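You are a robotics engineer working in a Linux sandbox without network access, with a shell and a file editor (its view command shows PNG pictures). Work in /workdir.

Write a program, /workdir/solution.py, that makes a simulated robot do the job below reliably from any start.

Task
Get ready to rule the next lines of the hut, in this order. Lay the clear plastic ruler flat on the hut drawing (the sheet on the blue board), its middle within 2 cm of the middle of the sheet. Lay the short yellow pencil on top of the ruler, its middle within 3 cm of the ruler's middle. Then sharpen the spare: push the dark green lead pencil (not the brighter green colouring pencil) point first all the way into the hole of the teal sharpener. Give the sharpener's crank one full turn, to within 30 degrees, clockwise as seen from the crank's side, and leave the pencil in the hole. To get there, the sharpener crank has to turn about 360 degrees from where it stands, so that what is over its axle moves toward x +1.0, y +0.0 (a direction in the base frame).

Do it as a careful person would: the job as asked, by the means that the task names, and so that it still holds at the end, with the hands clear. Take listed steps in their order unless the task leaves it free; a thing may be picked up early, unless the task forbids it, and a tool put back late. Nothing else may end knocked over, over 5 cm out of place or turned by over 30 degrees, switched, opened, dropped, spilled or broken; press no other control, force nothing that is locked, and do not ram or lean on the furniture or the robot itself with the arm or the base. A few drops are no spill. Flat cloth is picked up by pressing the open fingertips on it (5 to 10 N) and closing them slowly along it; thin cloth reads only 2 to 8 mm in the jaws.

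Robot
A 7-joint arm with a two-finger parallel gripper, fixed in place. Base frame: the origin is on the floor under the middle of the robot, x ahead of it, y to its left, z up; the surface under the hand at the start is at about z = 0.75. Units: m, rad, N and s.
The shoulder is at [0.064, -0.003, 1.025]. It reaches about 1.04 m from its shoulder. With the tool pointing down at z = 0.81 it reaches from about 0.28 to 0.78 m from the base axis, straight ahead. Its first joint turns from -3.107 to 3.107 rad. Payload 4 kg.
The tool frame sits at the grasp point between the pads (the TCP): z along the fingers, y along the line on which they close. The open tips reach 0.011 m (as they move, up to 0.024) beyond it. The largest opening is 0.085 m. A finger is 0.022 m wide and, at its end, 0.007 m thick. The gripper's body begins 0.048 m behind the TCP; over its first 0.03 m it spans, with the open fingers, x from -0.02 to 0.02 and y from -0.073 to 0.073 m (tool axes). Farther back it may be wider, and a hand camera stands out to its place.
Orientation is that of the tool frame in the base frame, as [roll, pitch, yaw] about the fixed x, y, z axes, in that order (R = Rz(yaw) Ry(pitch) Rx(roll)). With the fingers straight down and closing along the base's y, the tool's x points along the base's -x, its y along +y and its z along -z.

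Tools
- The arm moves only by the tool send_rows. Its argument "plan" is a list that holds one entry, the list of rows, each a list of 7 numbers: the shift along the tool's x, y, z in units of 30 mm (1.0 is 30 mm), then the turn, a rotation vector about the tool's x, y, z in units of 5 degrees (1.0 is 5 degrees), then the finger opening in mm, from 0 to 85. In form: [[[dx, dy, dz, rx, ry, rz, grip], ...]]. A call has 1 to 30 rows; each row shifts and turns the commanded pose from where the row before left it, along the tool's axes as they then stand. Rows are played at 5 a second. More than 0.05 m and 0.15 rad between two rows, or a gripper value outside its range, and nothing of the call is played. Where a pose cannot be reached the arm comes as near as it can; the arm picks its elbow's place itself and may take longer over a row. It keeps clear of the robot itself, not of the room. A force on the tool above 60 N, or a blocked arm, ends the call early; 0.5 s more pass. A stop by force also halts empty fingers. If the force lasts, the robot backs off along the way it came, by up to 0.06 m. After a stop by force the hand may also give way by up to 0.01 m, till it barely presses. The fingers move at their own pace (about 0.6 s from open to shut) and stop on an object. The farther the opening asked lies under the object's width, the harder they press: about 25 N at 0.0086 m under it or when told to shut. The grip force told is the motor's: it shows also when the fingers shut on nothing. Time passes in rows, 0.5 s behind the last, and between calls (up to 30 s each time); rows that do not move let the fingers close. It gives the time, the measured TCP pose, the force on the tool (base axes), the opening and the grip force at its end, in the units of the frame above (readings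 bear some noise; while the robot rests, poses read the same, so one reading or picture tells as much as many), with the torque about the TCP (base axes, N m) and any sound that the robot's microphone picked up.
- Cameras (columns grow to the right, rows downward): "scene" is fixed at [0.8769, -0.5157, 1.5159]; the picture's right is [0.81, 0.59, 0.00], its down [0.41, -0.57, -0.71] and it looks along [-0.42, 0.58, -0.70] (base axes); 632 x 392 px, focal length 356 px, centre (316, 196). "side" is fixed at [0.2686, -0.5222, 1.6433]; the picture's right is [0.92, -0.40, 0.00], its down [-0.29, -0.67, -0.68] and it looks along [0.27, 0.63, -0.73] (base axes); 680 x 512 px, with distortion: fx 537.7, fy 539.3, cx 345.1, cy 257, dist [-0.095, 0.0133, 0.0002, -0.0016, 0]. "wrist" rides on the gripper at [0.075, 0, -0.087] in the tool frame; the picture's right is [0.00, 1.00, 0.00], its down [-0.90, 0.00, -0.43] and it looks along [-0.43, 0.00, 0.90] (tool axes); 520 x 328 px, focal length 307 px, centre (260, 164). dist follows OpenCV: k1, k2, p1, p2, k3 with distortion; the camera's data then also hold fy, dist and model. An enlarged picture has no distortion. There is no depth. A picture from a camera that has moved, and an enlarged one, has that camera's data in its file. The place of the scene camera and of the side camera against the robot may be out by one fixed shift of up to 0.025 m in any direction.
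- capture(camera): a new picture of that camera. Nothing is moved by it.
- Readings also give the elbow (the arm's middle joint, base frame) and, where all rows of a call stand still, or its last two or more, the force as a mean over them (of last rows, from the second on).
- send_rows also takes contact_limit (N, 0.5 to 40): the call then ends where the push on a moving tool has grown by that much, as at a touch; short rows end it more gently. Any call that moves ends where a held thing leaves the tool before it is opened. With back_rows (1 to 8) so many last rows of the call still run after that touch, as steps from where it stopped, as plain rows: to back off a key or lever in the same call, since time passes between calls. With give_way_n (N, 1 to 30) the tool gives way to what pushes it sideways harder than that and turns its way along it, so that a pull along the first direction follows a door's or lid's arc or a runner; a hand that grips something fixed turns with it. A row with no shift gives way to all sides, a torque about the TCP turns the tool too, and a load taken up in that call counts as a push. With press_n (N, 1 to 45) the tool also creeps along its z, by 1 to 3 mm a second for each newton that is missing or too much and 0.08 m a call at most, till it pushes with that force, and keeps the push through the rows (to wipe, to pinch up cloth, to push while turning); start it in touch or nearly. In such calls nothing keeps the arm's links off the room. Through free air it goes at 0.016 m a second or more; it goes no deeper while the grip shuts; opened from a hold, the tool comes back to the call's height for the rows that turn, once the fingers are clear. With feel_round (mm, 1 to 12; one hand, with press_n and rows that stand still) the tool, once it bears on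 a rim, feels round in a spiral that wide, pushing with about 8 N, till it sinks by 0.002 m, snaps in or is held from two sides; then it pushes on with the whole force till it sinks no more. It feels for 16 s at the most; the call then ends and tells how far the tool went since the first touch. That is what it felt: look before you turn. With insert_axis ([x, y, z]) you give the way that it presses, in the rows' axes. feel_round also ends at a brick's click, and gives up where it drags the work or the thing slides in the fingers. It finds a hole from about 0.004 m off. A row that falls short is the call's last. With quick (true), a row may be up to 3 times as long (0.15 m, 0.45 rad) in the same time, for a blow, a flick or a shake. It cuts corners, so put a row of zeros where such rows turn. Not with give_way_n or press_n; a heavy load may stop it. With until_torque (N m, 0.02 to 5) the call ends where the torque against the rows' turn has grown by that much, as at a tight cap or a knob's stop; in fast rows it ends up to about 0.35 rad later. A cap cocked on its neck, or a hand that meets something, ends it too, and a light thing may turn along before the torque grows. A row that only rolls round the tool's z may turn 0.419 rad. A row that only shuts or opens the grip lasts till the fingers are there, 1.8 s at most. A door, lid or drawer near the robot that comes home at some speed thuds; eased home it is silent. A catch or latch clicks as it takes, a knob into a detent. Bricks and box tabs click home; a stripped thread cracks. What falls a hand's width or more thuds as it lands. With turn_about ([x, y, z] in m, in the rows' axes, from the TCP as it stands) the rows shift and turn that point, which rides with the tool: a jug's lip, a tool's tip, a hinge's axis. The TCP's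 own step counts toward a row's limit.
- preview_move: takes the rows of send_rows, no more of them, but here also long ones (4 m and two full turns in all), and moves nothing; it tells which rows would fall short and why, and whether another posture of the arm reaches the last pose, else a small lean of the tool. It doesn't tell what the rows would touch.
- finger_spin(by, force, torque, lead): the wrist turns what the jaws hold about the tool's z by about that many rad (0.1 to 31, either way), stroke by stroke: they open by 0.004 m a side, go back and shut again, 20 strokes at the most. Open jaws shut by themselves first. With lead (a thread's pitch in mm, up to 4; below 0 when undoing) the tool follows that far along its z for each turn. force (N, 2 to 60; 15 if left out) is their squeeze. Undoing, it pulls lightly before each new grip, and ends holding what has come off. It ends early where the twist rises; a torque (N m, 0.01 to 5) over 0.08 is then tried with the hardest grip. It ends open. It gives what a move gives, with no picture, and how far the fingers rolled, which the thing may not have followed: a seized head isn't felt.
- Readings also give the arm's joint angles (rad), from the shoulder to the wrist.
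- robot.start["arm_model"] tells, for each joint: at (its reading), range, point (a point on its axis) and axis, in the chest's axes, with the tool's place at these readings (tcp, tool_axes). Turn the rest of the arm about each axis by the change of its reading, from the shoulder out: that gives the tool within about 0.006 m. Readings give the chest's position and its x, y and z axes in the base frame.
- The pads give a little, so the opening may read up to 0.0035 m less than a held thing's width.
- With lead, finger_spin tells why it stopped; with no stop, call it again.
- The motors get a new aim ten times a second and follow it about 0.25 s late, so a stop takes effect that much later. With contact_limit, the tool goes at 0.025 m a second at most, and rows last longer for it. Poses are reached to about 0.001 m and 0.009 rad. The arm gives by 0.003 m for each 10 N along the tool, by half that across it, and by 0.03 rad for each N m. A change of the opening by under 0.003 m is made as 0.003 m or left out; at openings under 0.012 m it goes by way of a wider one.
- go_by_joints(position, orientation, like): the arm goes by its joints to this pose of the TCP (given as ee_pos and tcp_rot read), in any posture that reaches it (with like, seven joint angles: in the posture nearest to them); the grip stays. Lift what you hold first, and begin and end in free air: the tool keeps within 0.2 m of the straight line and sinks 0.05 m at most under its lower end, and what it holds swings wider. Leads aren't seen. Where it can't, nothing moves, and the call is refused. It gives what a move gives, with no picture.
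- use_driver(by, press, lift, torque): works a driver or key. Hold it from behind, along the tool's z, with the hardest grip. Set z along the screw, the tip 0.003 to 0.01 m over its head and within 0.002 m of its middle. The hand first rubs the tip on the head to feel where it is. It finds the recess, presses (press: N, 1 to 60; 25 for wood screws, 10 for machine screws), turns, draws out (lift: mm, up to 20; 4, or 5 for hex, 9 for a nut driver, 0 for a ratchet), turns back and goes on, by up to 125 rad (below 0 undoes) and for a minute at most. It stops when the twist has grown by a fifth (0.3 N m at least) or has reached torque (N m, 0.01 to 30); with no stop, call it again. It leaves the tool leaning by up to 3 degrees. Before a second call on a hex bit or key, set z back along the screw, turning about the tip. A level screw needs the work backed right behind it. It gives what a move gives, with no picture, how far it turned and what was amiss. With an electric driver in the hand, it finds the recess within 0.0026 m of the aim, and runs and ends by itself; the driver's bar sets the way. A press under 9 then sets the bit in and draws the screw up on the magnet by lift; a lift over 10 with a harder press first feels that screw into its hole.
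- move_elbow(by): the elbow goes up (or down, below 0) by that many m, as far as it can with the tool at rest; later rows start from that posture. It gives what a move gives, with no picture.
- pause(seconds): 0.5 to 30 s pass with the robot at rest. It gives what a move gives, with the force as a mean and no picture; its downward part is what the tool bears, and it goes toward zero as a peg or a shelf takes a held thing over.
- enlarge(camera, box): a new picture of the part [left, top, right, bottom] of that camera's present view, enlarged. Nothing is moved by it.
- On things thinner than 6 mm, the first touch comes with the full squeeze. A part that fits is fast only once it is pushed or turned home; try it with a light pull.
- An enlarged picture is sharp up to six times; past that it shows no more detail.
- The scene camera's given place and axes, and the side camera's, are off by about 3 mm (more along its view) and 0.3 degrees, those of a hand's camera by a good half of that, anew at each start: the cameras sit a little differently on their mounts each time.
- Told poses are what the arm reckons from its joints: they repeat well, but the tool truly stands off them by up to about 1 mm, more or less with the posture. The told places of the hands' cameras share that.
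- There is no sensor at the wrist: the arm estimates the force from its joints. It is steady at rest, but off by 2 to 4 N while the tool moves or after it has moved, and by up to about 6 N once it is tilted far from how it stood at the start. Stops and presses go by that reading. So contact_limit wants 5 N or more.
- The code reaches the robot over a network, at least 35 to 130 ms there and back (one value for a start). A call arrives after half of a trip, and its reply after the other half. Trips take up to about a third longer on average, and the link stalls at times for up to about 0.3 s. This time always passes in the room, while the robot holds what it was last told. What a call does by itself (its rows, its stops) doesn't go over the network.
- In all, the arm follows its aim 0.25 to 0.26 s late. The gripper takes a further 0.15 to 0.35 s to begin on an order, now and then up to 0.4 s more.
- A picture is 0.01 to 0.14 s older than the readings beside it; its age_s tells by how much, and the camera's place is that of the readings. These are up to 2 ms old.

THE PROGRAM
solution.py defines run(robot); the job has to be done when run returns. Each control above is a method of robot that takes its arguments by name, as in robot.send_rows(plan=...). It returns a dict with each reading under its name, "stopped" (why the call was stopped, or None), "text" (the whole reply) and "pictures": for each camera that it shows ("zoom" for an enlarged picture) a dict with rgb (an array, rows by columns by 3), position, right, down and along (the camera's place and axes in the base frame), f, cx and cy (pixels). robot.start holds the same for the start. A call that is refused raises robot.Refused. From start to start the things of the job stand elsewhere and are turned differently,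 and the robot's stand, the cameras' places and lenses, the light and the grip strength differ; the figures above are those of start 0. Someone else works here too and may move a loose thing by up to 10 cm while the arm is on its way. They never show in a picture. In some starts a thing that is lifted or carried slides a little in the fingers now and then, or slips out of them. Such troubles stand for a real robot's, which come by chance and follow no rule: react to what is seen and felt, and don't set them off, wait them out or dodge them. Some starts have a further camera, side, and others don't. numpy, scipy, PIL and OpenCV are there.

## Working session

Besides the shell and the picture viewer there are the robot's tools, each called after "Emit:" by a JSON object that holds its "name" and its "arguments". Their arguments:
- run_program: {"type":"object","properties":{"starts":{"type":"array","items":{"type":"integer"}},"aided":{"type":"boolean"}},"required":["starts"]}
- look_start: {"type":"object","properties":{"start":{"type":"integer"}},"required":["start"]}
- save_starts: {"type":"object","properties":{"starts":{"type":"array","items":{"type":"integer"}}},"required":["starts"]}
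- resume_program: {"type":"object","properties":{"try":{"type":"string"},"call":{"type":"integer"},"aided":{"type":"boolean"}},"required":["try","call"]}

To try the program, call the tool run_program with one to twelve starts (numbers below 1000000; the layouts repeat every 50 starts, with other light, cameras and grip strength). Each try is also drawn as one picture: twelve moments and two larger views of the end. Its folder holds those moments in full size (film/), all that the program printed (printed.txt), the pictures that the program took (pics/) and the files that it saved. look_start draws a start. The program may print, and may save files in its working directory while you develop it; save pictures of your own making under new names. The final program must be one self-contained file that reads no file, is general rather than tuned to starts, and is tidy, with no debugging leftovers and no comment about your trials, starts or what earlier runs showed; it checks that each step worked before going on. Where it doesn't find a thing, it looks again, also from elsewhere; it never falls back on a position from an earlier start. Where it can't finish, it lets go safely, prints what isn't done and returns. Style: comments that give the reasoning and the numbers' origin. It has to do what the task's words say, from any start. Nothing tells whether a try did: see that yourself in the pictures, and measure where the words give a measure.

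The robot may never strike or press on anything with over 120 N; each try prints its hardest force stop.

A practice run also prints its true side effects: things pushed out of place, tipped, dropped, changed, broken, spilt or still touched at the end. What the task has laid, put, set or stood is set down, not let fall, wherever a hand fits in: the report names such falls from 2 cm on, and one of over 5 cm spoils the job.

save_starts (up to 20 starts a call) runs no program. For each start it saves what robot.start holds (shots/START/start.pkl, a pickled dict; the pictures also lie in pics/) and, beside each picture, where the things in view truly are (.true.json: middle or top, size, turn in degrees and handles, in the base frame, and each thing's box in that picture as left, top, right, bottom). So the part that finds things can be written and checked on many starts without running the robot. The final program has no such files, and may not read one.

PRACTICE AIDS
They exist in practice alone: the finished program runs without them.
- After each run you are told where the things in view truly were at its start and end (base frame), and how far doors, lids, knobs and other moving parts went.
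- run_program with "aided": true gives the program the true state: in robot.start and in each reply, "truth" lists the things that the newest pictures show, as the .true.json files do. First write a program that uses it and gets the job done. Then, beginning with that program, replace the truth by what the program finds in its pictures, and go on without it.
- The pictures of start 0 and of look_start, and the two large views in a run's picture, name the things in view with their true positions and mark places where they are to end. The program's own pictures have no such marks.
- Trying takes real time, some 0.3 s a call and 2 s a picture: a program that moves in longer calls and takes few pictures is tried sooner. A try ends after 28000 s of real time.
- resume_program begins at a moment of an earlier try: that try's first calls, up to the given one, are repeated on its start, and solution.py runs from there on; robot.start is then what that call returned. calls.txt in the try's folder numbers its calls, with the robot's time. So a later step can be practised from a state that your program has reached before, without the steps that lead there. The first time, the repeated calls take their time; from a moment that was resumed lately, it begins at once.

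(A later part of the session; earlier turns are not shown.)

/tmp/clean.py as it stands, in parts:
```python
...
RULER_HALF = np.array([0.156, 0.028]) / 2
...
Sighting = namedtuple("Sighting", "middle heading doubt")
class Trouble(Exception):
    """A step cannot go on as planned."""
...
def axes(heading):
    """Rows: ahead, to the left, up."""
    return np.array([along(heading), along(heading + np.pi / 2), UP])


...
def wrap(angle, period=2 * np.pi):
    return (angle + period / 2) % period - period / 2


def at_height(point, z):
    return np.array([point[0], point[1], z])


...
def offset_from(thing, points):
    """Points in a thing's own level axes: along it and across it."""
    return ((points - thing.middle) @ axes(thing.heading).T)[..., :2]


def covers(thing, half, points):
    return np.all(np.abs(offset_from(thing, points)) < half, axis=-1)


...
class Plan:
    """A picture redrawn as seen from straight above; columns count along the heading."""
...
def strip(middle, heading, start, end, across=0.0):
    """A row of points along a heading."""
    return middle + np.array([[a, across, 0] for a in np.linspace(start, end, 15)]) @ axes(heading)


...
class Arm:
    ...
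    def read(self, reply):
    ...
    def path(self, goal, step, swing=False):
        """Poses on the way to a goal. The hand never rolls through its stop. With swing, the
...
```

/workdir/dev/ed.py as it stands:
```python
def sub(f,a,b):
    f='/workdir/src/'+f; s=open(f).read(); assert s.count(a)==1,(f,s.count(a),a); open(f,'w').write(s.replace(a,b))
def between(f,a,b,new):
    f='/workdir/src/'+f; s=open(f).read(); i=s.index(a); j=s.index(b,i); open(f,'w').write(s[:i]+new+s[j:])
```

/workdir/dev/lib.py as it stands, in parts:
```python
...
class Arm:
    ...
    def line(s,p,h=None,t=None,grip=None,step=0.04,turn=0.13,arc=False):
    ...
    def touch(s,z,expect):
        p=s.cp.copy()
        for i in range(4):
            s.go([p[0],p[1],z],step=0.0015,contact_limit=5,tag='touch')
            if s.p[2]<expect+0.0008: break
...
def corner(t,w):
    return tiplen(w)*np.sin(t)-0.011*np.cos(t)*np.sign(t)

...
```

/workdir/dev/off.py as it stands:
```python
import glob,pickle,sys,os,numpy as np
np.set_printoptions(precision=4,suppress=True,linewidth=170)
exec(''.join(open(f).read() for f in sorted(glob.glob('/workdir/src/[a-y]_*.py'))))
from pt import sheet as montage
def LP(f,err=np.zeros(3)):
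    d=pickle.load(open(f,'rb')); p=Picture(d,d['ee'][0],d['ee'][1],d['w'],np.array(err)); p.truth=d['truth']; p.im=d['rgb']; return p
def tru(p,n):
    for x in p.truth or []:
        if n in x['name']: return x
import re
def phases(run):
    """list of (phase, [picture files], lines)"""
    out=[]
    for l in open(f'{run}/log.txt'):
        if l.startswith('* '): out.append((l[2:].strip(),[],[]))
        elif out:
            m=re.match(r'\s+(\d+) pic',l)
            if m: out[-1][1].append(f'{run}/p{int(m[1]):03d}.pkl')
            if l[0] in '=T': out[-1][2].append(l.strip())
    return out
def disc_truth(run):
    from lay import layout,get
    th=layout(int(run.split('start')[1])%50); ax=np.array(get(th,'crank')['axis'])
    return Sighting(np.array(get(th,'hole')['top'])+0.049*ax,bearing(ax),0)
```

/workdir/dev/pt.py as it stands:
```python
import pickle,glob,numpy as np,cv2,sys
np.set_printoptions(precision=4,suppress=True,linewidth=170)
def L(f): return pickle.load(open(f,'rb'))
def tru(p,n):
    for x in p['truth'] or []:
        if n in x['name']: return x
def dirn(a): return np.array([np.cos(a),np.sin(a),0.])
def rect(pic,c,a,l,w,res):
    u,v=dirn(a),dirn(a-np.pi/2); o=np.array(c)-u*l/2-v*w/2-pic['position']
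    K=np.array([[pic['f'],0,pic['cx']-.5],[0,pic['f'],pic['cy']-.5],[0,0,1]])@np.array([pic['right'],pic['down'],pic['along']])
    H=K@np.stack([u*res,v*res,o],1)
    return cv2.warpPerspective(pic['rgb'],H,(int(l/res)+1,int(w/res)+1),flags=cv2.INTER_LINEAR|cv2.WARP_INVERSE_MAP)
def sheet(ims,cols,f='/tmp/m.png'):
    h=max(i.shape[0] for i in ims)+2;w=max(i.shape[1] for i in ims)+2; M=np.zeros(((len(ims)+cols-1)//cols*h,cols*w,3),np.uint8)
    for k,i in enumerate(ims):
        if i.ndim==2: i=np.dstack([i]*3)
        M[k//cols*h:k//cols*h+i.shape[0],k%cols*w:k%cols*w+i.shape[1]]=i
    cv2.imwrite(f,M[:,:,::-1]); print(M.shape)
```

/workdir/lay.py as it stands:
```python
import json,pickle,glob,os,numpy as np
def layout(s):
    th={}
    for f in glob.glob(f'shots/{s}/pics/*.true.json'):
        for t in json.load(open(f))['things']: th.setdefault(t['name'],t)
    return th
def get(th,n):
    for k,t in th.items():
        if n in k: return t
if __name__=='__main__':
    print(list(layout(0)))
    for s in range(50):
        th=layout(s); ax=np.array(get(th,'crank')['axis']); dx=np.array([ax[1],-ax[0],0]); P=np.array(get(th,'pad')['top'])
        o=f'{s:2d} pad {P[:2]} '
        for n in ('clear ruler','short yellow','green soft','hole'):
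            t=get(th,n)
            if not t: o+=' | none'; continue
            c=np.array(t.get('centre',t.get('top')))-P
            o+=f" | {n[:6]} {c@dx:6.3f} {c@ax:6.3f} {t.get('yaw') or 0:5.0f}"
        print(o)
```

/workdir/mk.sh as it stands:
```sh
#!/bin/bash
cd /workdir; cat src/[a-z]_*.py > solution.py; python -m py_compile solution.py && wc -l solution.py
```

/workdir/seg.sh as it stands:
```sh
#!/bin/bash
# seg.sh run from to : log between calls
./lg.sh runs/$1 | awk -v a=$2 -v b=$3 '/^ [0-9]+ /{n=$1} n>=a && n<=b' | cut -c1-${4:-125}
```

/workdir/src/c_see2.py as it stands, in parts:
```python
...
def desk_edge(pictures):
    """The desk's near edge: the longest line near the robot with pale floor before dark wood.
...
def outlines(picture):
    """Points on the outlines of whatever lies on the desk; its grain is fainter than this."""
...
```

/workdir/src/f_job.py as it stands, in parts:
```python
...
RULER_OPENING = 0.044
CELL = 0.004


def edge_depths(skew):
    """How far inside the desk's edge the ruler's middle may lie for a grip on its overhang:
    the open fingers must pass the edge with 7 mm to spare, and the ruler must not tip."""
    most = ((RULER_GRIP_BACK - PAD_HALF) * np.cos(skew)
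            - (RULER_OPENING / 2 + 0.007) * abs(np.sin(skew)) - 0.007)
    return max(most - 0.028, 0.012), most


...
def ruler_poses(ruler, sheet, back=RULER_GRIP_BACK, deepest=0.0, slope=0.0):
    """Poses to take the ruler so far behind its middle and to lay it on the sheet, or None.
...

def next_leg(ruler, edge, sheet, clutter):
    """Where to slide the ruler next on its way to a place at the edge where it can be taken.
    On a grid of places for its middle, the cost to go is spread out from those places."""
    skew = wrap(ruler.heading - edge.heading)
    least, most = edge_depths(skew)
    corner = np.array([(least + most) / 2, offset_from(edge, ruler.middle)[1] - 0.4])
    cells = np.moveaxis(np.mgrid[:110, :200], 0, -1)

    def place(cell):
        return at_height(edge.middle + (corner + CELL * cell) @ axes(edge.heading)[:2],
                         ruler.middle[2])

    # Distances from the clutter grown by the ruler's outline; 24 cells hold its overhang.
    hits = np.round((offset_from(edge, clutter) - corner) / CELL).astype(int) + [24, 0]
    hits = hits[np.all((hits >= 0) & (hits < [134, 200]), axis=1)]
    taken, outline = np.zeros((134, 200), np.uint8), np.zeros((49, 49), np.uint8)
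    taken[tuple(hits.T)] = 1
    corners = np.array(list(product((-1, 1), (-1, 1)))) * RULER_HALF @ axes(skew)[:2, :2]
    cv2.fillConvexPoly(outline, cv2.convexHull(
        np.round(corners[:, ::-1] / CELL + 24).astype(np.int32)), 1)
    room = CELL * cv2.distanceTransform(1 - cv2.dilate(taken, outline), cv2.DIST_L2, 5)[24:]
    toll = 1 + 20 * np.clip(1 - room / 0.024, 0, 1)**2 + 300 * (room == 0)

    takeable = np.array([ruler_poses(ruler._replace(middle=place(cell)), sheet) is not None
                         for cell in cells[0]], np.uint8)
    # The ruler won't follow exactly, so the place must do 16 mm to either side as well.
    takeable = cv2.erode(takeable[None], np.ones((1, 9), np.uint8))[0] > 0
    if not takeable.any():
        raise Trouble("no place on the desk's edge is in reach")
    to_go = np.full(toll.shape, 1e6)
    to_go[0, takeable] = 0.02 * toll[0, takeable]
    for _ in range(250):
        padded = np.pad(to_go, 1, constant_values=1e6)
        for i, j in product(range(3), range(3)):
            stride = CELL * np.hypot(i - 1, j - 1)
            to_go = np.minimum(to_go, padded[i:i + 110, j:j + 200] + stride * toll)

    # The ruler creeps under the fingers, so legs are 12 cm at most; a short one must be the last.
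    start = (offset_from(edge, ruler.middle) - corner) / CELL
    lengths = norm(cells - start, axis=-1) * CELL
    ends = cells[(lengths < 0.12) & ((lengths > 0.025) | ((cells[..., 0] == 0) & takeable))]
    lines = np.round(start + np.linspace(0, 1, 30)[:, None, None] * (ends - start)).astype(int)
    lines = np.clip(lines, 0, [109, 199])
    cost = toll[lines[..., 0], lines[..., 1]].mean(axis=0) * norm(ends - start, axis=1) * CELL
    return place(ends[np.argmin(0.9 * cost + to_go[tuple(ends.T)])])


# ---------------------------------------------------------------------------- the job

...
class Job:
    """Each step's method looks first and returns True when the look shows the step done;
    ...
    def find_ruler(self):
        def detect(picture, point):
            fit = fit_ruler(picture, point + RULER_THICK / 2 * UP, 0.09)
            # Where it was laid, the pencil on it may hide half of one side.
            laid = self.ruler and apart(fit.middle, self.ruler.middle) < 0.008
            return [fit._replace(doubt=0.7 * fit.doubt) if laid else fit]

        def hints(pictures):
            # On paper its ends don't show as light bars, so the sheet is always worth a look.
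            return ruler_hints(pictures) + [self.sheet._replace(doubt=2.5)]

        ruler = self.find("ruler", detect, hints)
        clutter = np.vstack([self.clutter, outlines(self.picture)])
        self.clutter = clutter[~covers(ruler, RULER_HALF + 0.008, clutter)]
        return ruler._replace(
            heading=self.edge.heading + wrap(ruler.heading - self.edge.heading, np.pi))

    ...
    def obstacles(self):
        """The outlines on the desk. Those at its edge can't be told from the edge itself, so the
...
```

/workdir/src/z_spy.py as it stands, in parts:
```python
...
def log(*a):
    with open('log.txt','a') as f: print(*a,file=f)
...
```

View /workdir/runs/039_start317/film.png

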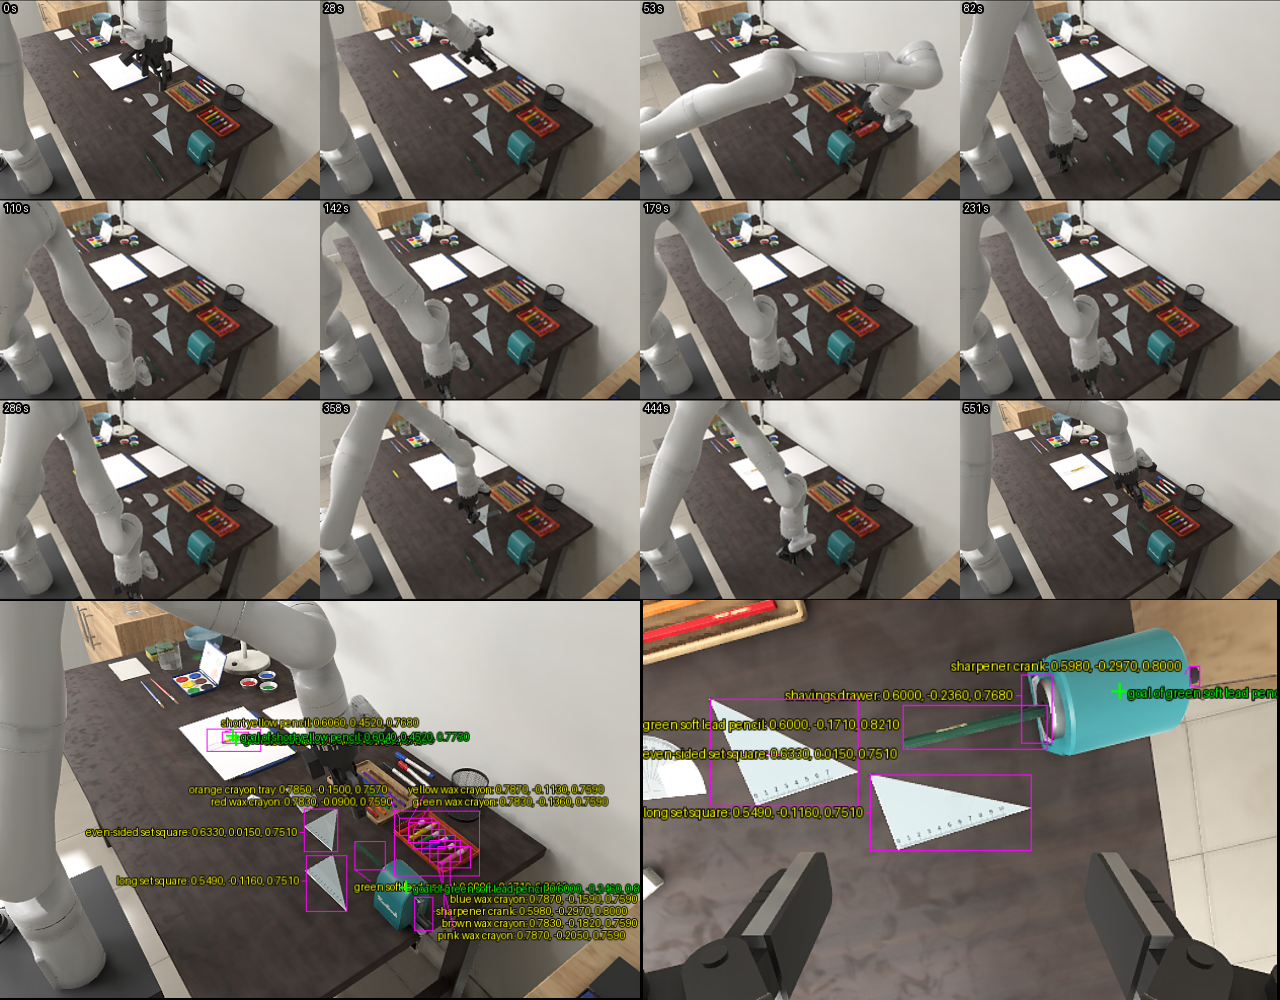

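```bash
cd /workdir; cat dev/plan_test.py; cat lg.sh; ./seg.sh 039_start317 282 312 150; grep -n "measure_sh" runs/039_start317/log.txt | cut -c1-400
```

```text
import sys,time; sys.path[:0]=['dev','.']
from off import *
from lay import layout,get
rng=np.random.default_rng(0); ims=[]
def box(T,half):
    return np.vstack([strip(T.middle,T.heading+k*np.pi/2,-half[k%2]*f,half[k%2]*f,half[1-k%2]) for k in range(4) for f in (1,.96,.93)])
for s in range(50):
    th=layout(s); ax=np.array(get(th,'crank')['axis']); hn=bearing(ax); dx=along(hn-np.pi/2); pad=np.array(get(th,'pad')['top']); S=Sighting(pad-0.005*dx+0.002*ax,hn,0)
    T={n:Sighting(np.array(get(th,n)['centre']),radians(get(th,n)['yaw']),0) for n in ('clear ruler','short yellow','green soft')}
    edge=Sighting(at_height((pad@dx-0.41)*dx,DESK_Z),hn-np.pi/2,0)
    cl=np.vstack([box(S,SHEET_HALF+.003),box(T['short yellow'],(.043,.004)),box(T['green soft'],(.075,.004)),box(Sighting(pad-0.08*dx-0.253*ax,hn-np.pi/2-radians(65),0),(.018,.01)),box(Sighting(pad-0.06*dx-0.54*ax,hn,0),(.09,.04))])
    r=T['clear ruler']; path=[r]; t=time.time()
    for k in range(8):
        lo,hi=edge_depths(r.heading-edge.heading); P=ruler_poses(r,S)
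        if P and offset_from(edge,r.middle)[0]<hi: break
        to=next_leg(r,edge,S,cl); d=to-r.middle; r=r._replace(middle=r.middle+d*rng.uniform(.97,1.03)); path.append(r)
    def clear(c): return norm(np.maximum(np.abs(offset_from(c,cl))-RULER_HALF,0),axis=1).min()
    m=min([clear(a._replace(middle=a.middle+(b.middle-a.middle)*k)) for a,b in zip(path,path[1:]) for k in np.linspace(0,1,20)]+[9])
    print(f'{s}: legs {len(path)-1} tilt {np.degrees(P[0].tilt):.0f} clear {clear(path[0])*1000:.0f}->{m*1000:.0f} {(time.time()-t)/max(1,len(path)-1):.1f}s',end=' | ' if s%4<3 else '\n')
    im=np.zeros((150,300,3),np.uint8); px=lambda p:(lambda o:np.c_[240-o[:,1]*300,130-o[:,0]*300].astype(int))(offset_from(edge,np.atleast_2d(p)))
    for q in px(cl): cv2.circle(im,tuple(q.tolist()),0,(255,255,255))
    for c in path:
        for q in px(box(c,RULER_HALF)): cv2.circle(im,tuple(q.tolist()),0,(255,80,0))
    cv2.line(im,(0,130),(300,130),(0,90,255)); cv2.putText(im,str(s),(2,12),0,.4,(0,255,0)); ims.append(im[:,:260])
montage(ims,6)
#!/bin/bash
# usage: lg.sh run [brief]
if [ -n "$2" ]; then grep -E "^[*=T]|Trace|Error|File" $1/log.txt | cut -c1-170; else
grep -v ">> green writ" $1/log.txt | sed -E "s/ q \[[^]]*\]//; s/stopped in row ([0-9]+): (.{25}).*/S\1 \2/; s/ +/ /g" | cut -c1-150; fi
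 282 424s send 7 conta=5 [ 0.4254 -0.1858 0.7742] F [ 0 -1 1] w 17.0 S7 the force on the tool cha
= feel 0.2
 283 425s send 1 [ 0.4256 -0.1849 0.7743] F [-1 0 0] w 8.1 
 284 pic
= front_end [58.6516 1.0087]
 285 427s send 5 [ 0.4253 -0.185 0.805 ] F [2 0 1] w 8.1 
 286 430s send 9 [ 0.6015 -0.0931 0.8053] F [ 0 -1 1] w 7.1 
 287 431s send 2 [ 0.6012 -0.0914 0.8441] F [0 0 1] w 7.1 
 288 432s send 2 [ 0.601 -0.1114 0.8441] F [1 1 0] w 7.1 
 289 433s send 1 [ 0.6004 -0.1103 0.845 ] F [1 0 1] w 7.1 
 290 434s send 1 [ 0.6016 -0.1107 0.8438] F [0 0 0] w 7.1 
 291 435s send 1 [ 0.6013 -0.1109 0.8451] F [ 0 -1 0] w 7.1 
 292 pic
= front_end [57.2293 0.9197]
 293 437s send 30 conta=8 [ 0.6016 -0.122 0.8449] F [0 0 0] w 7.1 S11 the force on the tool cha
 294 439s send 29 conta=8 [ 0.6014 -0.1221 0.8449] F [ 0 1 -1] w 7.1 S5 the force on the tool cha
= feel 49.5
 295 440s send 3 [ 0.6009 -0.0933 0.8442] F [ 0 -2 0] w 7.1 
 296 441s send 4 [ 0.6019 -0.0924 0.8049] F [ 0 -1 0] w 6.8 
 297 444s send 9 [ 0.4247 -0.1841 0.8038] F [ 1 0 -1] w 6.8 
 298 445s send 3 [ 0.4253 -0.184 0.7823] F [1 0 0] w 6.8 
 299 447s send 7 conta=5 [ 0.4254 -0.1853 0.7743] F [0 0 1] w 6.8 S6 the force on the tool cha
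= feel 0.3
 300 447s send 1 [ 0.425 -0.1853 0.7754] F [1 0 0] w 6.8 
 301 449s send 1 [ 0.4251 -0.1853 0.7754] F [1 0 0] w 14.9 
 302 450s send 4 [ 0.4249 -0.1852 0.8003] F [1 0 0] w 14.9 
TROUBLE the pencil does not go into the hole
* let_go
 303 451s send 1 [ 0.4251 -0.1852 0.8004] F [1 0 0] w 22.9 
 304 452s send 4 [ 0.4249 -0.1854 0.8248] F [ 1 -2 1] w 22.9 
 305 454s send 4 [ 0.4254 -0.1853 0.8854] F [ 2 -1 1] w 22.9 
* insert_green
 306 457s send 11 [ 0.5547 -0.1272 0.9812] F [ 0 -1 -1] w 85.3 
 307 pic
= green_outside None
* measure_sharpener
 308 458s send 3 [ 0.5593 -0.2206 0.9874] F [ 2 0 -1] w 85.3 
 309 pic
= find sharpener [ 0.5991 -0.2409 0.814 ] 0.0 doubt 0.09
 310 463s send 17 [ 0.5988 -0.1695 0.9631] F [ 1 -1 1] w 85.3 
 311 pic
 312 468s send 25 [ 0.5982 -0.3012 0.967 ] F [ 0 -1 -1] w 85.3 
29:* measure_sharpener
37:= measure_sharpener (Sighting(middle=array([ 0.6005, -0.1976,  0.824 ]), heading=np.float64(1.563049022874982), doubt=np.float64(0.23700078856650464)), array([ 0.0006,  0.0002, -0.0036]), Sighting(middle=array([0.2039, 0.0002, 0.75  ]), heading=np.float64(0.0008095502853393555), doubt=0))
458:* measure_sharpener
466:= measure_sharpener (Sighting(middle=array([ 0.6004, -0.198 ,  0.824 ]), heading=np.float64(1.5623539486938376), doubt=np.float64(0.3000652354311967)), array([ 0.0002,  0.0002, -0.003 ]), Sighting(middle=array([0.2039, 0.0002, 0.75  ]), heading=np.float64(0.0008095502853393555), doubt=0))
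```

```bash
cd /workdir; ./seg.sh 039_start317 274 281 150;  ./seg.sh 039_start317 313 340 150; cat /tmp/v.py; grep -n "^  29[0-4] \|^  33[0-4] " runs/039_start317/log.txt | cut -c1-140
```

```text
 274 415s send 5 [ 0.3849 -0.1604 0.948 ] F [2 0 1] w 84.9 
 275 pic
= find green pencil [ 0.4251 -0.1848 0.7535] 266.4 doubt 0.39
* take_pencil
 276 417s send 10 [ 0.4244 -0.1856 0.8343] F [1 0 1] w 40.3 
 277 419s send 3 [ 0.4255 -0.1844 0.793 ] F [ 1 -1 2] w 40.3 
 278 419s send 1 [ 0.4252 -0.1846 0.7946] F [ 1 -1 0] w 40.3 
 279 pic
= front_end [58.4198 1.0206]
= confirm True
 280 420s send 1 [ 0.4255 -0.1847 0.7948] F [ 1 -1 0] w 17.0 
 281 422s send 3 [ 0.4248 -0.1847 0.7836] F [ 1 -2 0] w 17.0 
 313 pic
= measure_sharpener (Sighting(middle=array([ 0.6004, -0.198 , 0.824 ]), heading=np.float64(1.5623539486938376), doubt=np.float64(0.3000652354311967)),
 314 472s send 10 [ 0.3839 -0.1639 0.9478] F [ 2 -1 1] w 85.3 
 315 pic
= find green pencil [ 0.4276 -0.1849 0.7535] 266.3 doubt 0.39
* take_pencil
 316 475s send 10 [ 0.4283 -0.1852 0.8331] F [ 0 0 -2] w 40.3 
 317 476s send 2 [ 0.427 -0.1859 0.7939] F [0 0 1] w 40.3 
 318 476s send 1 [ 0.4279 -0.1842 0.7942] F [0 0 1] w 40.3 
 319 pic
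= front_end [59.2762 0.268 ]
= confirm True
 320 478s send 1 [ 0.4279 -0.1843 0.7943] F [0 0 1] w 17.7 
 321 479s send 3 [ 0.4272 -0.185 0.7842] F [0 0 0] w 17.0 
 322 481s send 8 conta=5 [ 0.4281 -0.1847 0.7744] F [ 0 -1 1] w 17.0 S8 the force on the tool cha
= feel 0.4
 323 482s send 1 [ 0.4281 -0.1847 0.7744] F [ 1 -1 0] w 8.1 
 324 pic
= front_end [58.5401 0.9056]
 325 484s send 5 [ 0.4285 -0.1849 0.8043] F [ 0 -1 0] w 8.1 
 326 486s send 9 [ 0.601 -0.0926 0.8035] F [ 0 -1 0] w 8.1 
 327 488s send 3 [ 0.601 -0.0933 0.8449] F [1 0 1] w 8.1 
 328 489s send 2 [ 0.601 -0.1106 0.8449] F [0 0 0] w 8.1 
 329 489s send 1 [ 0.601 -0.1113 0.8443] F [ 0 -1 1] w 8.1 
 330 pic
= front_end [59.5021 0.6202]
 331 496s send 30 conta=8 [ 0.6003 -0.1712 0.8449] F [ 0 -1 1] w 8.1 
 332 498s send 5 conta=8 [ 0.6006 -0.1715 0.8443] F [0 0 1] w 8.1 S5 the force on the tool cha
= feel 0.5
 333 499s send 1 [ 0.6006 -0.1723 0.8443] F [ 1 -1 1] w 16.4 
 334 500s send 4 [ 0.6013 -0.1715 0.8692] F [ 2 -1 0] w 16.7 
 335 502s send 4 [ 0.601 -0.171 0.9296] F [ 0 -1 0] w 16.4 
* insert_green
 336 504s send 11 [ 0.5552 -0.1263 0.9816] F [ 2 -1 0] w 85.3 
 337 pic
= green_outside -0.049147434193540535
* turn_crank
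 338 507s send 12 [ 0.5988 -0.3017 0.9667] F [ 0 0 -1] w 85.3 
 339 pic
 340 509s send 4 [ 0.6024 -0.3099 0.9335] F [ 1 -2 1] w 30.4 
import sys; sys.path[:0]=['dev','.']
from off import *
ims=[]
for f in sys.argv[2:]:
    r,n=f.split(':')
    p=LP(f'runs/{r}/p{int(n):03d}.pkl'); im=cv2.resize(np.ascontiguousarray(p.im),(520,328),interpolation=cv2.INTER_AREA); cv2.putText(im,f,(3,12),0,.45,(0,255,0)); ims.append(im)
montage(ims,int(sys.argv[1]))
433:  290 434s send 1 [ 0.6016 -0.1107  0.8438] F [0 0 0] w 7.1 q [ 0.1  0.8  0.6  1.4 -0.5  1.1 -1. ] 
434:  291 435s send 1 [ 0.6013 -0.1109  0.8451] F [ 0 -1  0] w 7.1 q [ 0.1  0.8  0.6  1.4 -0.5  1.1 -1. ] 
435:  292 pic
437:  293 437s send 30 conta=8 [ 0.6016 -0.122   0.8449] F [0 0 0] w 7.1 q [ 0.1  0.8  0.6  1.4 -0.5  1.1 -1. ] stopped in row 11: the force
438:  294 439s send 29 conta=8 [ 0.6014 -0.1221  0.8449] F [ 0  1 -1] w 7.1 q [ 0.1  0.8  0.6  1.4 -0.5  1.1 -1. ] stopped in row 5: the for
489:  330 pic
491:  331 496s send 30 conta=8 [ 0.6003 -0.1712  0.8449] F [ 0 -1  1] w 8.1 q [-0.   0.8  0.5  1.3 -0.4  1.1 -1. ] 
492:  332 498s send 5 conta=8 [ 0.6006 -0.1715  0.8443] F [0 0 1] w 8.1 q [-0.   0.8  0.5  1.3 -0.4  1.1 -1. ] stopped in row 5: the force o
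494:  333 499s send 1 [ 0.6006 -0.1723  0.8443] F [ 1 -1  1] w 16.4 q [-0.   0.8  0.5  1.3 -0.4  1.1 -1. ] 
495:  334 500s send 4 [ 0.6013 -0.1715  0.8692] F [ 2 -1  0] w 16.7 q [-0.   0.8  0.5  1.3 -0.4  1.1 -1. ] 
```

```bash
cd /workdir; cat > dev/replay_plan.py <<'EOF'
import sys; sys.path[:0]=['dev','.']
from off import *
run=sys.argv[1]; show=[int(a) for a in sys.argv[2:]]
class A: pass
job=Job.__new__(Job); job.last={}; job.ruler=None
n=None; ims=[]; phase=None; k=0; ov=[]
for l in open(f'{run}/log.txt'):
    if l.startswith('* '):
        if phase=='survey' and ov and not hasattr(job,'overview'): pass
        phase=l[2:].strip()
        if phase=='survey': ov=[]
    m=re.match(r'\s+(\d+) pic',l)
    if m:
        n=int(m[1])
        if phase=='survey' and len(ov)<11:
            ov.append(LP(f'{run}/p{n:03d}.pkl'))
            if len(ov)==11:
                job.overview=ov; job.edge=desk_edge(ov); job.clutter=np.vstack([outlines(p) for p in ov])
    m=re.match(r'= find (sheet|ruler) \[(.*?)\] (\S+)',l)
    if m:
        S=Sighting(np.array([float(x) for x in m[2].split()]),radians(float(m[3])),0)
        if m[1]=='sheet': job.sheet=S; continue
        if S.middle[2]>0.76: break
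        cl=np.vstack([job.clutter,outlines(LP(f'{run}/p{n:03d}.pkl'))]); job.clutter=cl[~covers(S,RULER_HALF+0.008,cl)]
        S=S._replace(heading=job.edge.heading+wrap(S.heading-job.edge.heading,np.pi))
        if k in show:
            cl=job.obstacles(); to=next_leg(S,job.edge,job.sheet,cl); print(k,S.middle,np.degrees(S.heading),'->',to)
            pickle.dump((tuple(S),tuple(job.edge),tuple(job.sheet),cl),open(f'/tmp/plan_{k}.pkl','wb'))
            im=np.zeros((330,1000,3),np.uint8); px=lambda p:(lambda o:np.c_[500-o[:,1]*1000,260-o[:,0]*1000].astype(int))(offset_from(job.edge,np.atleast_2d(p)))
            for q in px(cl): cv2.circle(im,tuple(q.tolist()),1,(255,255,255))
            for c,col in ((S,(255,80,0)),(S._replace(middle=to),(0,255,0))):
                cs=c.middle+np.array([[1,1,0],[1,-1,0],[-1,-1,0],[-1,1,0]])*np.r_[RULER_HALF,0]@axes(c.heading); cv2.polylines(im,[px(cs).astype(np.int32)],True,col)
            cv2.line(im,(0,260),(1000,260),(0,90,255)); ims.append(im)
        k+=1
        if k>max(show): break
montage(ims,1)
EOF
python dev/replay_plan.py runs/039_start317 0 4 5
```

```text
0 [0.3039 0.0874 0.751 ] -1.0000000000000013 -> [0.2874 0.0274 0.751 ]
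4 [ 0.2286 -0.2445  0.751 ] -10.499999999999996 -> [ 0.254  -0.2485  0.751 ]
5 [ 0.2538 -0.2495  0.751 ] -11.499999999999996 -> [ 0.2297 -0.2415  0.751 ]
(996, 1002, 3)
```

View /tmp/m.png

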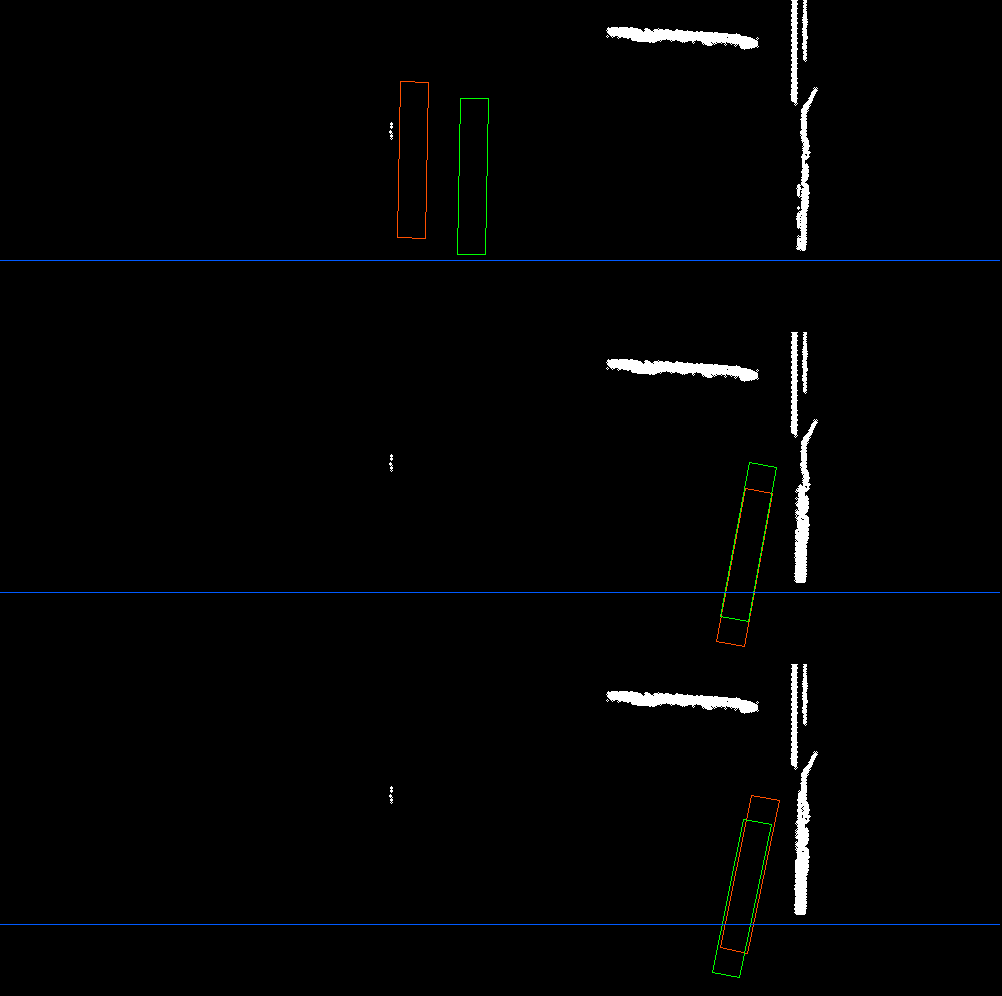

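```bash
cd /workdir; cat > /tmp/sp.py <<'EOF'
import sys; sys.path[:0]=['dev','.']
from off import *
import glob
ims=[]
for f in sorted(glob.glob('runs/039_start317/p*.pkl'))[:16]:
    p=LP(f); o=outlines(p); m=norm(o[:,:2]-[0.334,0.109],axis=1)<0.01
    if m.any():
        print(f,m.sum()); pl=Plan(p,p.log,np.array([0.31,0.09,0.7535]),0,(0.12,0.07),0.0005)
        im=np.clip((np.exp(pl.log)-8)*2,0,255).astype(np.uint8); ims.append(im); ims.append(cv2.resize(np.ascontiguousarray(p.im),im.shape[1::-1]))
montage(ims,2)
EOF
python /tmp/sp.py
```

```text
runs/039_start317/p009.pkl 78
(283, 966, 3)
```

View /tmp/m.png

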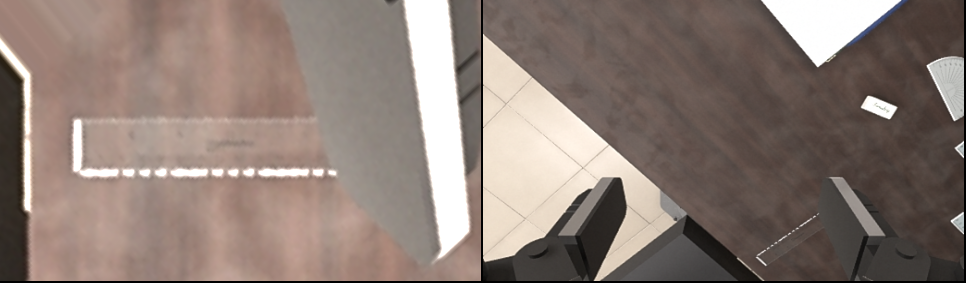

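```bash
cd /workdir; cat > /tmp/e2.py <<'EOF'
import sys; sys.path.insert(0,'/workdir/dev')
from ed import *
sub('f_job.py',"""    to_go = np.full(toll.shape, 1e6)
    to_go[0, takeable] = 0.02 * toll[0, takeable]
""","""    # Places past the robot, seen from the sheet, make for a long carry: they count 20 cm more.
    past = (corner[1] + CELL * cells[0, :, 1]) * offset_from(edge, sheet.middle)[1] < 0
    to_go = np.full(toll.shape, 1e6)
    to_go[0, takeable] = (0.02 * toll[0] + 0.2 * past)[takeable]
""")
sub('f_job.py',"""    # The ruler creeps under the fingers, so legs are 12 cm at most; a short one must be the last.
    start = (offset_from(edge, ruler.middle) - corner) / CELL
    lengths = norm(cells - start, axis=-1) * CELL
    ends = cells[(lengths < 0.12) & ((lengths > 0.025) | ((cells[..., 0] == 0) & takeable))]
    lines = np.round(start + np.linspace(0, 1, 30)[:, None, None] * (ends - start)).astype(int)
    lines = np.clip(lines, 0, [109, 199])
""","""    # The ruler creeps under the fingers, so legs are 12 cm at most; a short one must be the last.
    # Each must bring it nearer, or it could be drawn to and fro in front of a narrow pass.
    start = np.clip((offset_from(edge, ruler.middle) - corner) / CELL, 0, [109, 199])
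    lengths = norm(cells - start, axis=-1) * CELL
    nearer = to_go <= to_go[tuple(np.round(start).astype(int))]
    last = (cells[..., 0] == 0) & takeable
    ends = cells[nearer & (lengths < 0.12) & ((lengths > 0.025) | last)]
    lines = np.round(start + np.linspace(0, 1, 30)[:, None, None] * (ends - start)).astype(int)
""")
sub('f_job.py',"""        self.clutter = clutter[~covers(ruler, RULER_HALF + 0.008, clutter)]
""","""        # Its own glinting edges are no clutter; slanting views put them up to 1 cm aside.
        self.clutter = clutter[~covers(ruler, RULER_HALF + 0.012, clutter)]
""")
EOF
python /tmp/e2.py; sed -i 's/RULER_HALF+0.008,cl/RULER_HALF+0.012,cl/' dev/replay_plan.py; python dev/replay_plan.py runs/039_start317 0 3 4 5 6; python dev/plan_test.py; ./mk.sh
```

```text
0 [0.3039 0.0874 0.751 ] -1.0000000000000013 -> [0.2632 0.1994 0.751 ]
3 [ 0.2366 -0.1821  0.751 ] -13.999999999999995 -> [ 0.2288 -0.2461  0.751 ]
4 [ 0.2286 -0.2445  0.751 ] -10.499999999999996 -> [ 0.254  -0.2525  0.751 ]
5 [ 0.2538 -0.2495  0.751 ] -11.499999999999996 -> [ 0.2297 -0.2415  0.751 ]
6 [ 0.2286 -0.2418  0.751 ] -10.000000000000002 -> [ 0.2383 -0.2658  0.751 ]
(1660, 1002, 3)
0: legs 2 tilt 4 clear 87->87 0.2s | 1: legs 1 tilt 4 clear 121->121 0.1s | 2: legs 2 tilt 14 clear 109->109 0.4s | 3: legs 1 tilt 4 clear 74->74 0.2s
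4: legs 3 tilt 14 clear 14->14 0.5s | 5: legs 2 tilt 4 clear 123->123 0.1s | 6: legs 1 tilt 4 clear 61->56 0.2s | 7: legs 2 tilt 14 clear 48->48 0.5s
8: legs 1 tilt 14 clear 70->70 0.4s | 9: legs 1 tilt 14 clear 160->160 0.6s | 10: legs 2 tilt 4 clear 31->31 0.2s | 11: legs 2 tilt 14 clear 28->28 0.5s
12: legs 2 tilt 14 clear 32->32 0.6s | 13: legs 1 tilt 14 clear 47->47 0.5s | 14: legs 1 tilt 14 clear 102->102 0.5s | 15: legs 2 tilt 4 clear 46->46 0.2s
16: legs 2 tilt 4 clear 29->28 0.1s | 17: legs 2 tilt 4 clear 149->149 0.1s | 18: legs 2 tilt 4 clear 29->29 0.2s | 19: legs 1 tilt 4 clear 129->129 0.3s
20: legs 1 tilt 14 clear 94->94 0.5s | 21: legs 1 tilt 4 clear 186->186 0.1s | 22: legs 2 tilt 4 clear 22->22 0.1s | 23: legs 2 tilt 14 clear 78->78 0.3s
24: legs 3 tilt 18 clear 62->26 0.6s | 25: legs 1 tilt 4 clear 19->19 0.3s | 26: legs 1 tilt 14 clear 66->66 0.6s | 27: legs 1 tilt 4 clear 83->83 0.2s
28: legs 2 tilt 4 clear 19->19 0.2s | 29: legs 1 tilt 4 clear 152->152 0.2s | 30: legs 6 tilt 4 clear 37->15 0.2s | 31: legs 2 tilt 4 clear 36->36 0.2s
32: legs 3 tilt 4 clear 19->19 0.1s | 33: legs 2 tilt 4 clear 72->72 0.2s | 34: legs 1 tilt 14 clear 50->50 0.4s | 35: legs 2 tilt 4 clear 81->81 0.1s
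36: legs 2 tilt 4 clear 75->75 0.1s | 37: legs 1 tilt 4 clear 158->158 0.2s | 38: legs 1 tilt 14 clear 87->87 0.6s | 39: legs 2 tilt 4 clear 20->20 0.3s
40: legs 2 tilt 4 clear 72->72 0.1s | 41: legs 2 tilt 18 clear 22->22 0.8s | 42: legs 2 tilt 4 clear 27->27 0.1s | 43: legs 1 tilt 4 clear 115->115 0.1s
44: legs 1 tilt 4 clear 111->75 0.1s | 45: legs 1 tilt 14 clear 46->46 0.3s | 46: legs 3 tilt 4 clear 23->23 0.1s | 47: legs 1 tilt 14 clear 60->60 0.3s
48: legs 2 tilt 18 clear 35->35 0.6s | 49: legs 1 tilt 4 clear 50->50 0.1s | (1368, 1572, 3)
1442 solution.py
```

```bash
cd /workdir; cat > /tmp/tg.py <<'EOF'
import sys; sys.path[:0]=['dev','.']
from off import *
import inspect
src=open('src/f_job.py').read(); i=src.index('def next_leg'); j=src.index('# -----',i)
exec(src[i:j].replace("    return place(ends[","    global L; L=locals()\n    return place(ends["))
for k in (4,5,6):
    S,E,H,cl=pickle.load(open(f'/tmp/plan_{k}.pkl','rb')); S,E,H=(Sighting(*x) for x in (S,E,H))
    to=next_leg(S,E,H,cl); print(k,to,L['start'],'takeable',np.nonzero(np.diff(L['takeable'].astype(int)))[0])
    np.set_printoptions(precision=2,linewidth=200)
    print(L['to_go'][0:9:2,88:104]); print(L['toll'][0,88:104].round())
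EOF
python /tmp/tg.py
```

```text
4 [ 0.254  -0.2525  0.751 ] [  0. 100.] takeable [91]
[[ 6.62  6.62  6.62  6.62  7.9   9.19 10.47 10.53 10.52 10.5  10.48 10.47 10.47 10.47 10.47 10.47]
 [ 9.19  9.19  9.19  9.19  9.72 10.25 11.54 10.42 10.44 10.46 10.46 10.46 10.46 10.46 10.46 10.47]
 [11.76 11.76 11.76 11.76 12.29 11.68 10.4  10.39 10.42 10.44 10.45 10.45 10.45 10.46 10.46 10.46]
 [11.97 13.26 14.32 14.32 13.08 11.8  10.51 10.47 10.45 10.44 10.45 10.45 10.45 10.46 10.46 10.46]
 [13.03 14.32 15.6  14.44 13.16 11.87 10.59 10.53 10.49 10.47 10.46 10.46 10.46 10.46 10.46 10.47]]
[321. 321. 321. 321. 321. 321. 321.  15.  10.   6.   3.   2.   1.   1.   1.   1.]
5 [ 0.23 -0.24  0.75] [  6.02 100.  ] takeable [92]
[[ 6.62  6.62  6.62  6.62  6.62  7.9   9.19 10.47 10.53 10.57 10.6  10.61 10.61 10.62 10.62 10.63]
 [ 9.19  9.19  9.19  9.19  9.19  9.72 10.25 11.54 10.62 10.61 10.62 10.62 10.62 10.62 10.63 10.63]
 [10.66 11.76 11.76 11.76 11.76 12.29 12.82 12.02 10.73 10.69 10.67 10.65 10.63 10.63 10.63 10.63]
 [11.22 12.5  13.78 14.32 14.32 14.63 13.35 12.06 10.78 10.72 10.68 10.66 10.64 10.64 10.64 10.64]
 [11.95 13.23 14.52 15.8  15.92 14.64 13.36 12.07 10.79 10.73 10.69 10.66 10.65 10.65 10.65 10.65]]
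[321. 321. 321. 321. 321. 321. 321. 321.  15.  10.   6.   3.   2.   1.   1.   1.]
6 [ 0.24 -0.27  0.75] [  0. 100.] takeable [91]
[[ 6.62  6.62  6.62  6.62  7.9   9.19  9.25  9.29  9.31  9.32  9.33  9.33  9.34  9.34  9.35  9.35]
 [ 9.19  9.19  9.19  9.19  9.72 10.25  9.33  9.33  9.34  9.34  9.34  9.34  9.34  9.35  9.35  9.35]
 [11.76 11.76 11.76 11.76 12.02 10.73  9.45  9.41  9.39  9.36  9.35  9.35  9.35  9.35  9.35  9.36]
 [13.26 14.32 14.32 13.35 12.06 10.78  9.5   9.44  9.4   9.37  9.36  9.35  9.36  9.36  9.36  9.36]
 [14.32 15.6  14.47 13.19 12.07 10.79  9.5   9.44  9.4   9.38  9.37  9.36  9.36  9.37  9.37  9.37]]
[321. 321. 321. 321. 321. 321.  15.  10.   6.   3.   2.   1.   1.   1.   1.   1.]
```

```bash
cd /workdir; cat > /tmp/e3.py <<'EOF'
import sys; sys.path.insert(0,'/workdir/dev')
from ed import *
sub('f_job.py',"CELL = 0.004\n","CELL, DEEP, WIDE = 0.004, 110, 400  # a grid of 0.44 by 1.6 m along the desk's edge\n")
between('f_job.py',"def next_leg(","# ---------------------------------------------------------------------------- the job",'''def next_leg(ruler, edge, sheet, clutter):
    """Where to slide the ruler next on its way to a place at the edge where it can be taken.
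    On a grid of places for its middle, the cost to go is spread out from those places."""
    skew = wrap(ruler.heading - edge.heading)
    corner = np.array([np.mean(edge_depths(skew)), -CELL * WIDE / 2])
    cells = np.moveaxis(np.mgrid[:DEEP, :WIDE], 0, -1)

    def place(cell):
        return at_height(edge.middle + (corner + CELL * cell) @ axes(edge.heading)[:2],
                         ruler.middle[2])

    # Distances from the clutter grown by the ruler's outline; 24 cells hold its overhang.
    hits = np.round((offset_from(edge, clutter) - corner) / CELL).astype(int) + [24, 0]
    taken, outline = np.zeros((DEEP + 24, WIDE), np.uint8), np.zeros((49, 49), np.uint8)
    taken[tuple(hits[np.all((hits >= 0) & (hits < taken.shape), axis=1)].T)] = 1
    corners = np.array(list(product((-1, 1), (-1, 1)))) * RULER_HALF @ axes(skew)[:2, :2]
    cv2.fillConvexPoly(outline, cv2.convexHull(
        np.round(corners[:, ::-1] / CELL + 24).astype(np.int32)), 1)
    room = CELL * cv2.distanceTransform(1 - cv2.dilate(taken, outline), cv2.DIST_L2, 5)[24:]
    # A stretch counts up to 20 times more within 24 mm of something, 300 times more in touch.
    toll = 1 + 20 * np.clip(1 - room / 0.024, 0, 1)**2 + 300 * (room == 0)

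    takeable = np.array([ruler_poses(ruler._replace(middle=place(cell)), sheet) is not None
                         for cell in cells[0]], np.uint8)
    # The ruler won't follow exactly, so the place must do 16 mm to either side as well.
    takeable = cv2.erode(takeable[None], np.ones((1, 9), np.uint8))[0] > 0
    if not takeable.any():
        raise Trouble("no place on the desk's edge is in reach")
    # Places past the robot, seen from the sheet, make for a long carry: they count 20 cm more.
    past = (corner[1] + CELL * np.arange(WIDE)) * offset_from(edge, sheet.middle)[1] < 0
    to_go = np.full(toll.shape, 1e6, np.float32)
    to_go[0, takeable] = (0.02 * toll[0] + 0.2 * past)[takeable]
    for _ in range(WIDE):
        padded = np.pad(to_go, 1, constant_values=1e6)
        for i, j in product(range(3), range(3)):
            stride = CELL * np.hypot(i - 1, j - 1)
            to_go = np.minimum(to_go, padded[i:i + DEEP, j:j + WIDE] + stride * toll)

    # The ruler creeps under the fingers, so legs are 12 cm at most; a short one must be the last.
    # Each must bring it nearer, or it could be drawn to and fro in front of a narrow pass.
    start = np.clip((offset_from(edge, ruler.middle) - corner) / CELL, 0, cells[-1, -1])
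    lengths = norm(cells - start, axis=-1) * CELL
    nearer = to_go <= to_go[tuple(np.round(start).astype(int))]
    last = (cells[..., 0] == 0) & takeable
    ends = cells[nearer & (lengths < 0.12) & ((lengths > 0.025) | last)]
    lines = np.round(start + np.linspace(0, 1, 30)[:, None, None] * (ends - start)).astype(int)
    cost = toll[lines[..., 0], lines[..., 1]].mean(axis=0) * lengths[tuple(ends.T)]
    return place(ends[np.argmin(0.9 * cost + to_go[tuple(ends.T)])])  # 0.9: rather a long leg


''')
sub('f_job.py',"np.full(toll.shape, 1e6, np.float32)","np.full(toll.shape, 1e6)")
EOF
python /tmp/e3.py; python dev/replay_plan.py runs/039_start317 0 3 4 5 6; python dev/plan_test.py; ./mk.sh
```

```text
0 [0.3039 0.0874 0.751 ] -1.0000000000000013 -> [0.2632 0.2002 0.751 ]
3 [ 0.2366 -0.1821  0.751 ] -13.999999999999995 -> [ 0.2287 -0.0638  0.751 ]
4 [ 0.2286 -0.2445  0.751 ] -10.499999999999996 -> [ 0.2299 -0.1278  0.751 ]
5 [ 0.2538 -0.2495  0.751 ] -11.499999999999996 -> [ 0.2296 -0.1358  0.751 ]
6 [ 0.2286 -0.2418  0.751 ] -10.000000000000002 -> [ 0.2302 -0.1238  0.751 ]
(1660, 1002, 3)
0: legs 2 tilt 4 clear 87->87 0.6s | 1: legs 1 tilt 4 clear 121->121 0.5s | 2: legs 2 tilt 14 clear 109->109 0.9s | 3: legs 1 tilt 4 clear 74->74 0.5s
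4: legs 3 tilt 14 clear 14->14 1.1s | 5: legs 2 tilt 4 clear 123->123 0.5s | 6: legs 1 tilt 4 clear 61->56 0.5s | 7: legs 2 tilt 14 clear 48->48 1.4s
8: legs 1 tilt 14 clear 70->70 1.3s | 9: legs 1 tilt 14 clear 160->160 1.3s | 10: legs 2 tilt 4 clear 31->31 0.5s | 11: legs 2 tilt 14 clear 28->28 1.0s
12: legs 2 tilt 14 clear 32->32 1.4s | 13: legs 1 tilt 14 clear 47->47 1.3s | 14: legs 1 tilt 14 clear 102->102 1.3s | 15: legs 2 tilt 4 clear 46->46 0.6s
16: legs 2 tilt 4 clear 29->28 0.6s | 17: legs 2 tilt 4 clear 149->149 0.7s | 18: legs 2 tilt 4 clear 29->29 0.6s | 19: legs 1 tilt 4 clear 129->129 0.6s
20: legs 1 tilt 14 clear 94->94 1.3s | 21: legs 1 tilt 4 clear 186->186 0.7s | 22: legs 2 tilt 4 clear 22->22 0.7s | 23: legs 2 tilt 14 clear 78->78 1.3s
24: legs 3 tilt 18 clear 62->26 1.2s | 25: legs 1 tilt 4 clear 19->19 0.5s | 26: legs 1 tilt 14 clear 66->66 1.1s | 27: legs 1 tilt 4 clear 83->83 0.5s
28: legs 2 tilt 4 clear 19->19 0.5s | 29: legs 1 tilt 4 clear 152->152 0.5s | 30: legs 6 tilt 4 clear 37->15 0.7s | 31: legs 2 tilt 4 clear 36->36 0.5s
32: legs 2 tilt 4 clear 19->19 0.5s | 33: legs 2 tilt 4 clear 72->72 0.6s | 34: legs 1 tilt 14 clear 50->50 1.3s | 35: legs 2 tilt 4 clear 81->81 0.6s
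36: legs 2 tilt 4 clear 75->75 0.6s | 37: legs 1 tilt 4 clear 158->158 0.6s | 38: legs 1 tilt 14 clear 87->87 1.4s | 39: legs 2 tilt 4 clear 20->20 0.7s
40: legs 2 tilt 4 clear 72->72 0.7s | 41: legs 2 tilt 18 clear 22->22 1.6s | 42: legs 2 tilt 4 clear 27->27 0.6s | 43: legs 1 tilt 4 clear 115->115 0.6s
44: legs 1 tilt 4 clear 111->75 0.6s | 45: legs 1 tilt 14 clear 46->46 1.3s | 46: legs 3 tilt 4 clear 23->23 0.7s | 47: legs 1 tilt 14 clear 60->60 1.1s
48: legs 2 tilt 18 clear 35->35 1.3s | 49: legs 1 tilt 4 clear 50->50 0.5s | (1368, 1572, 3)
1441 solution.py
```

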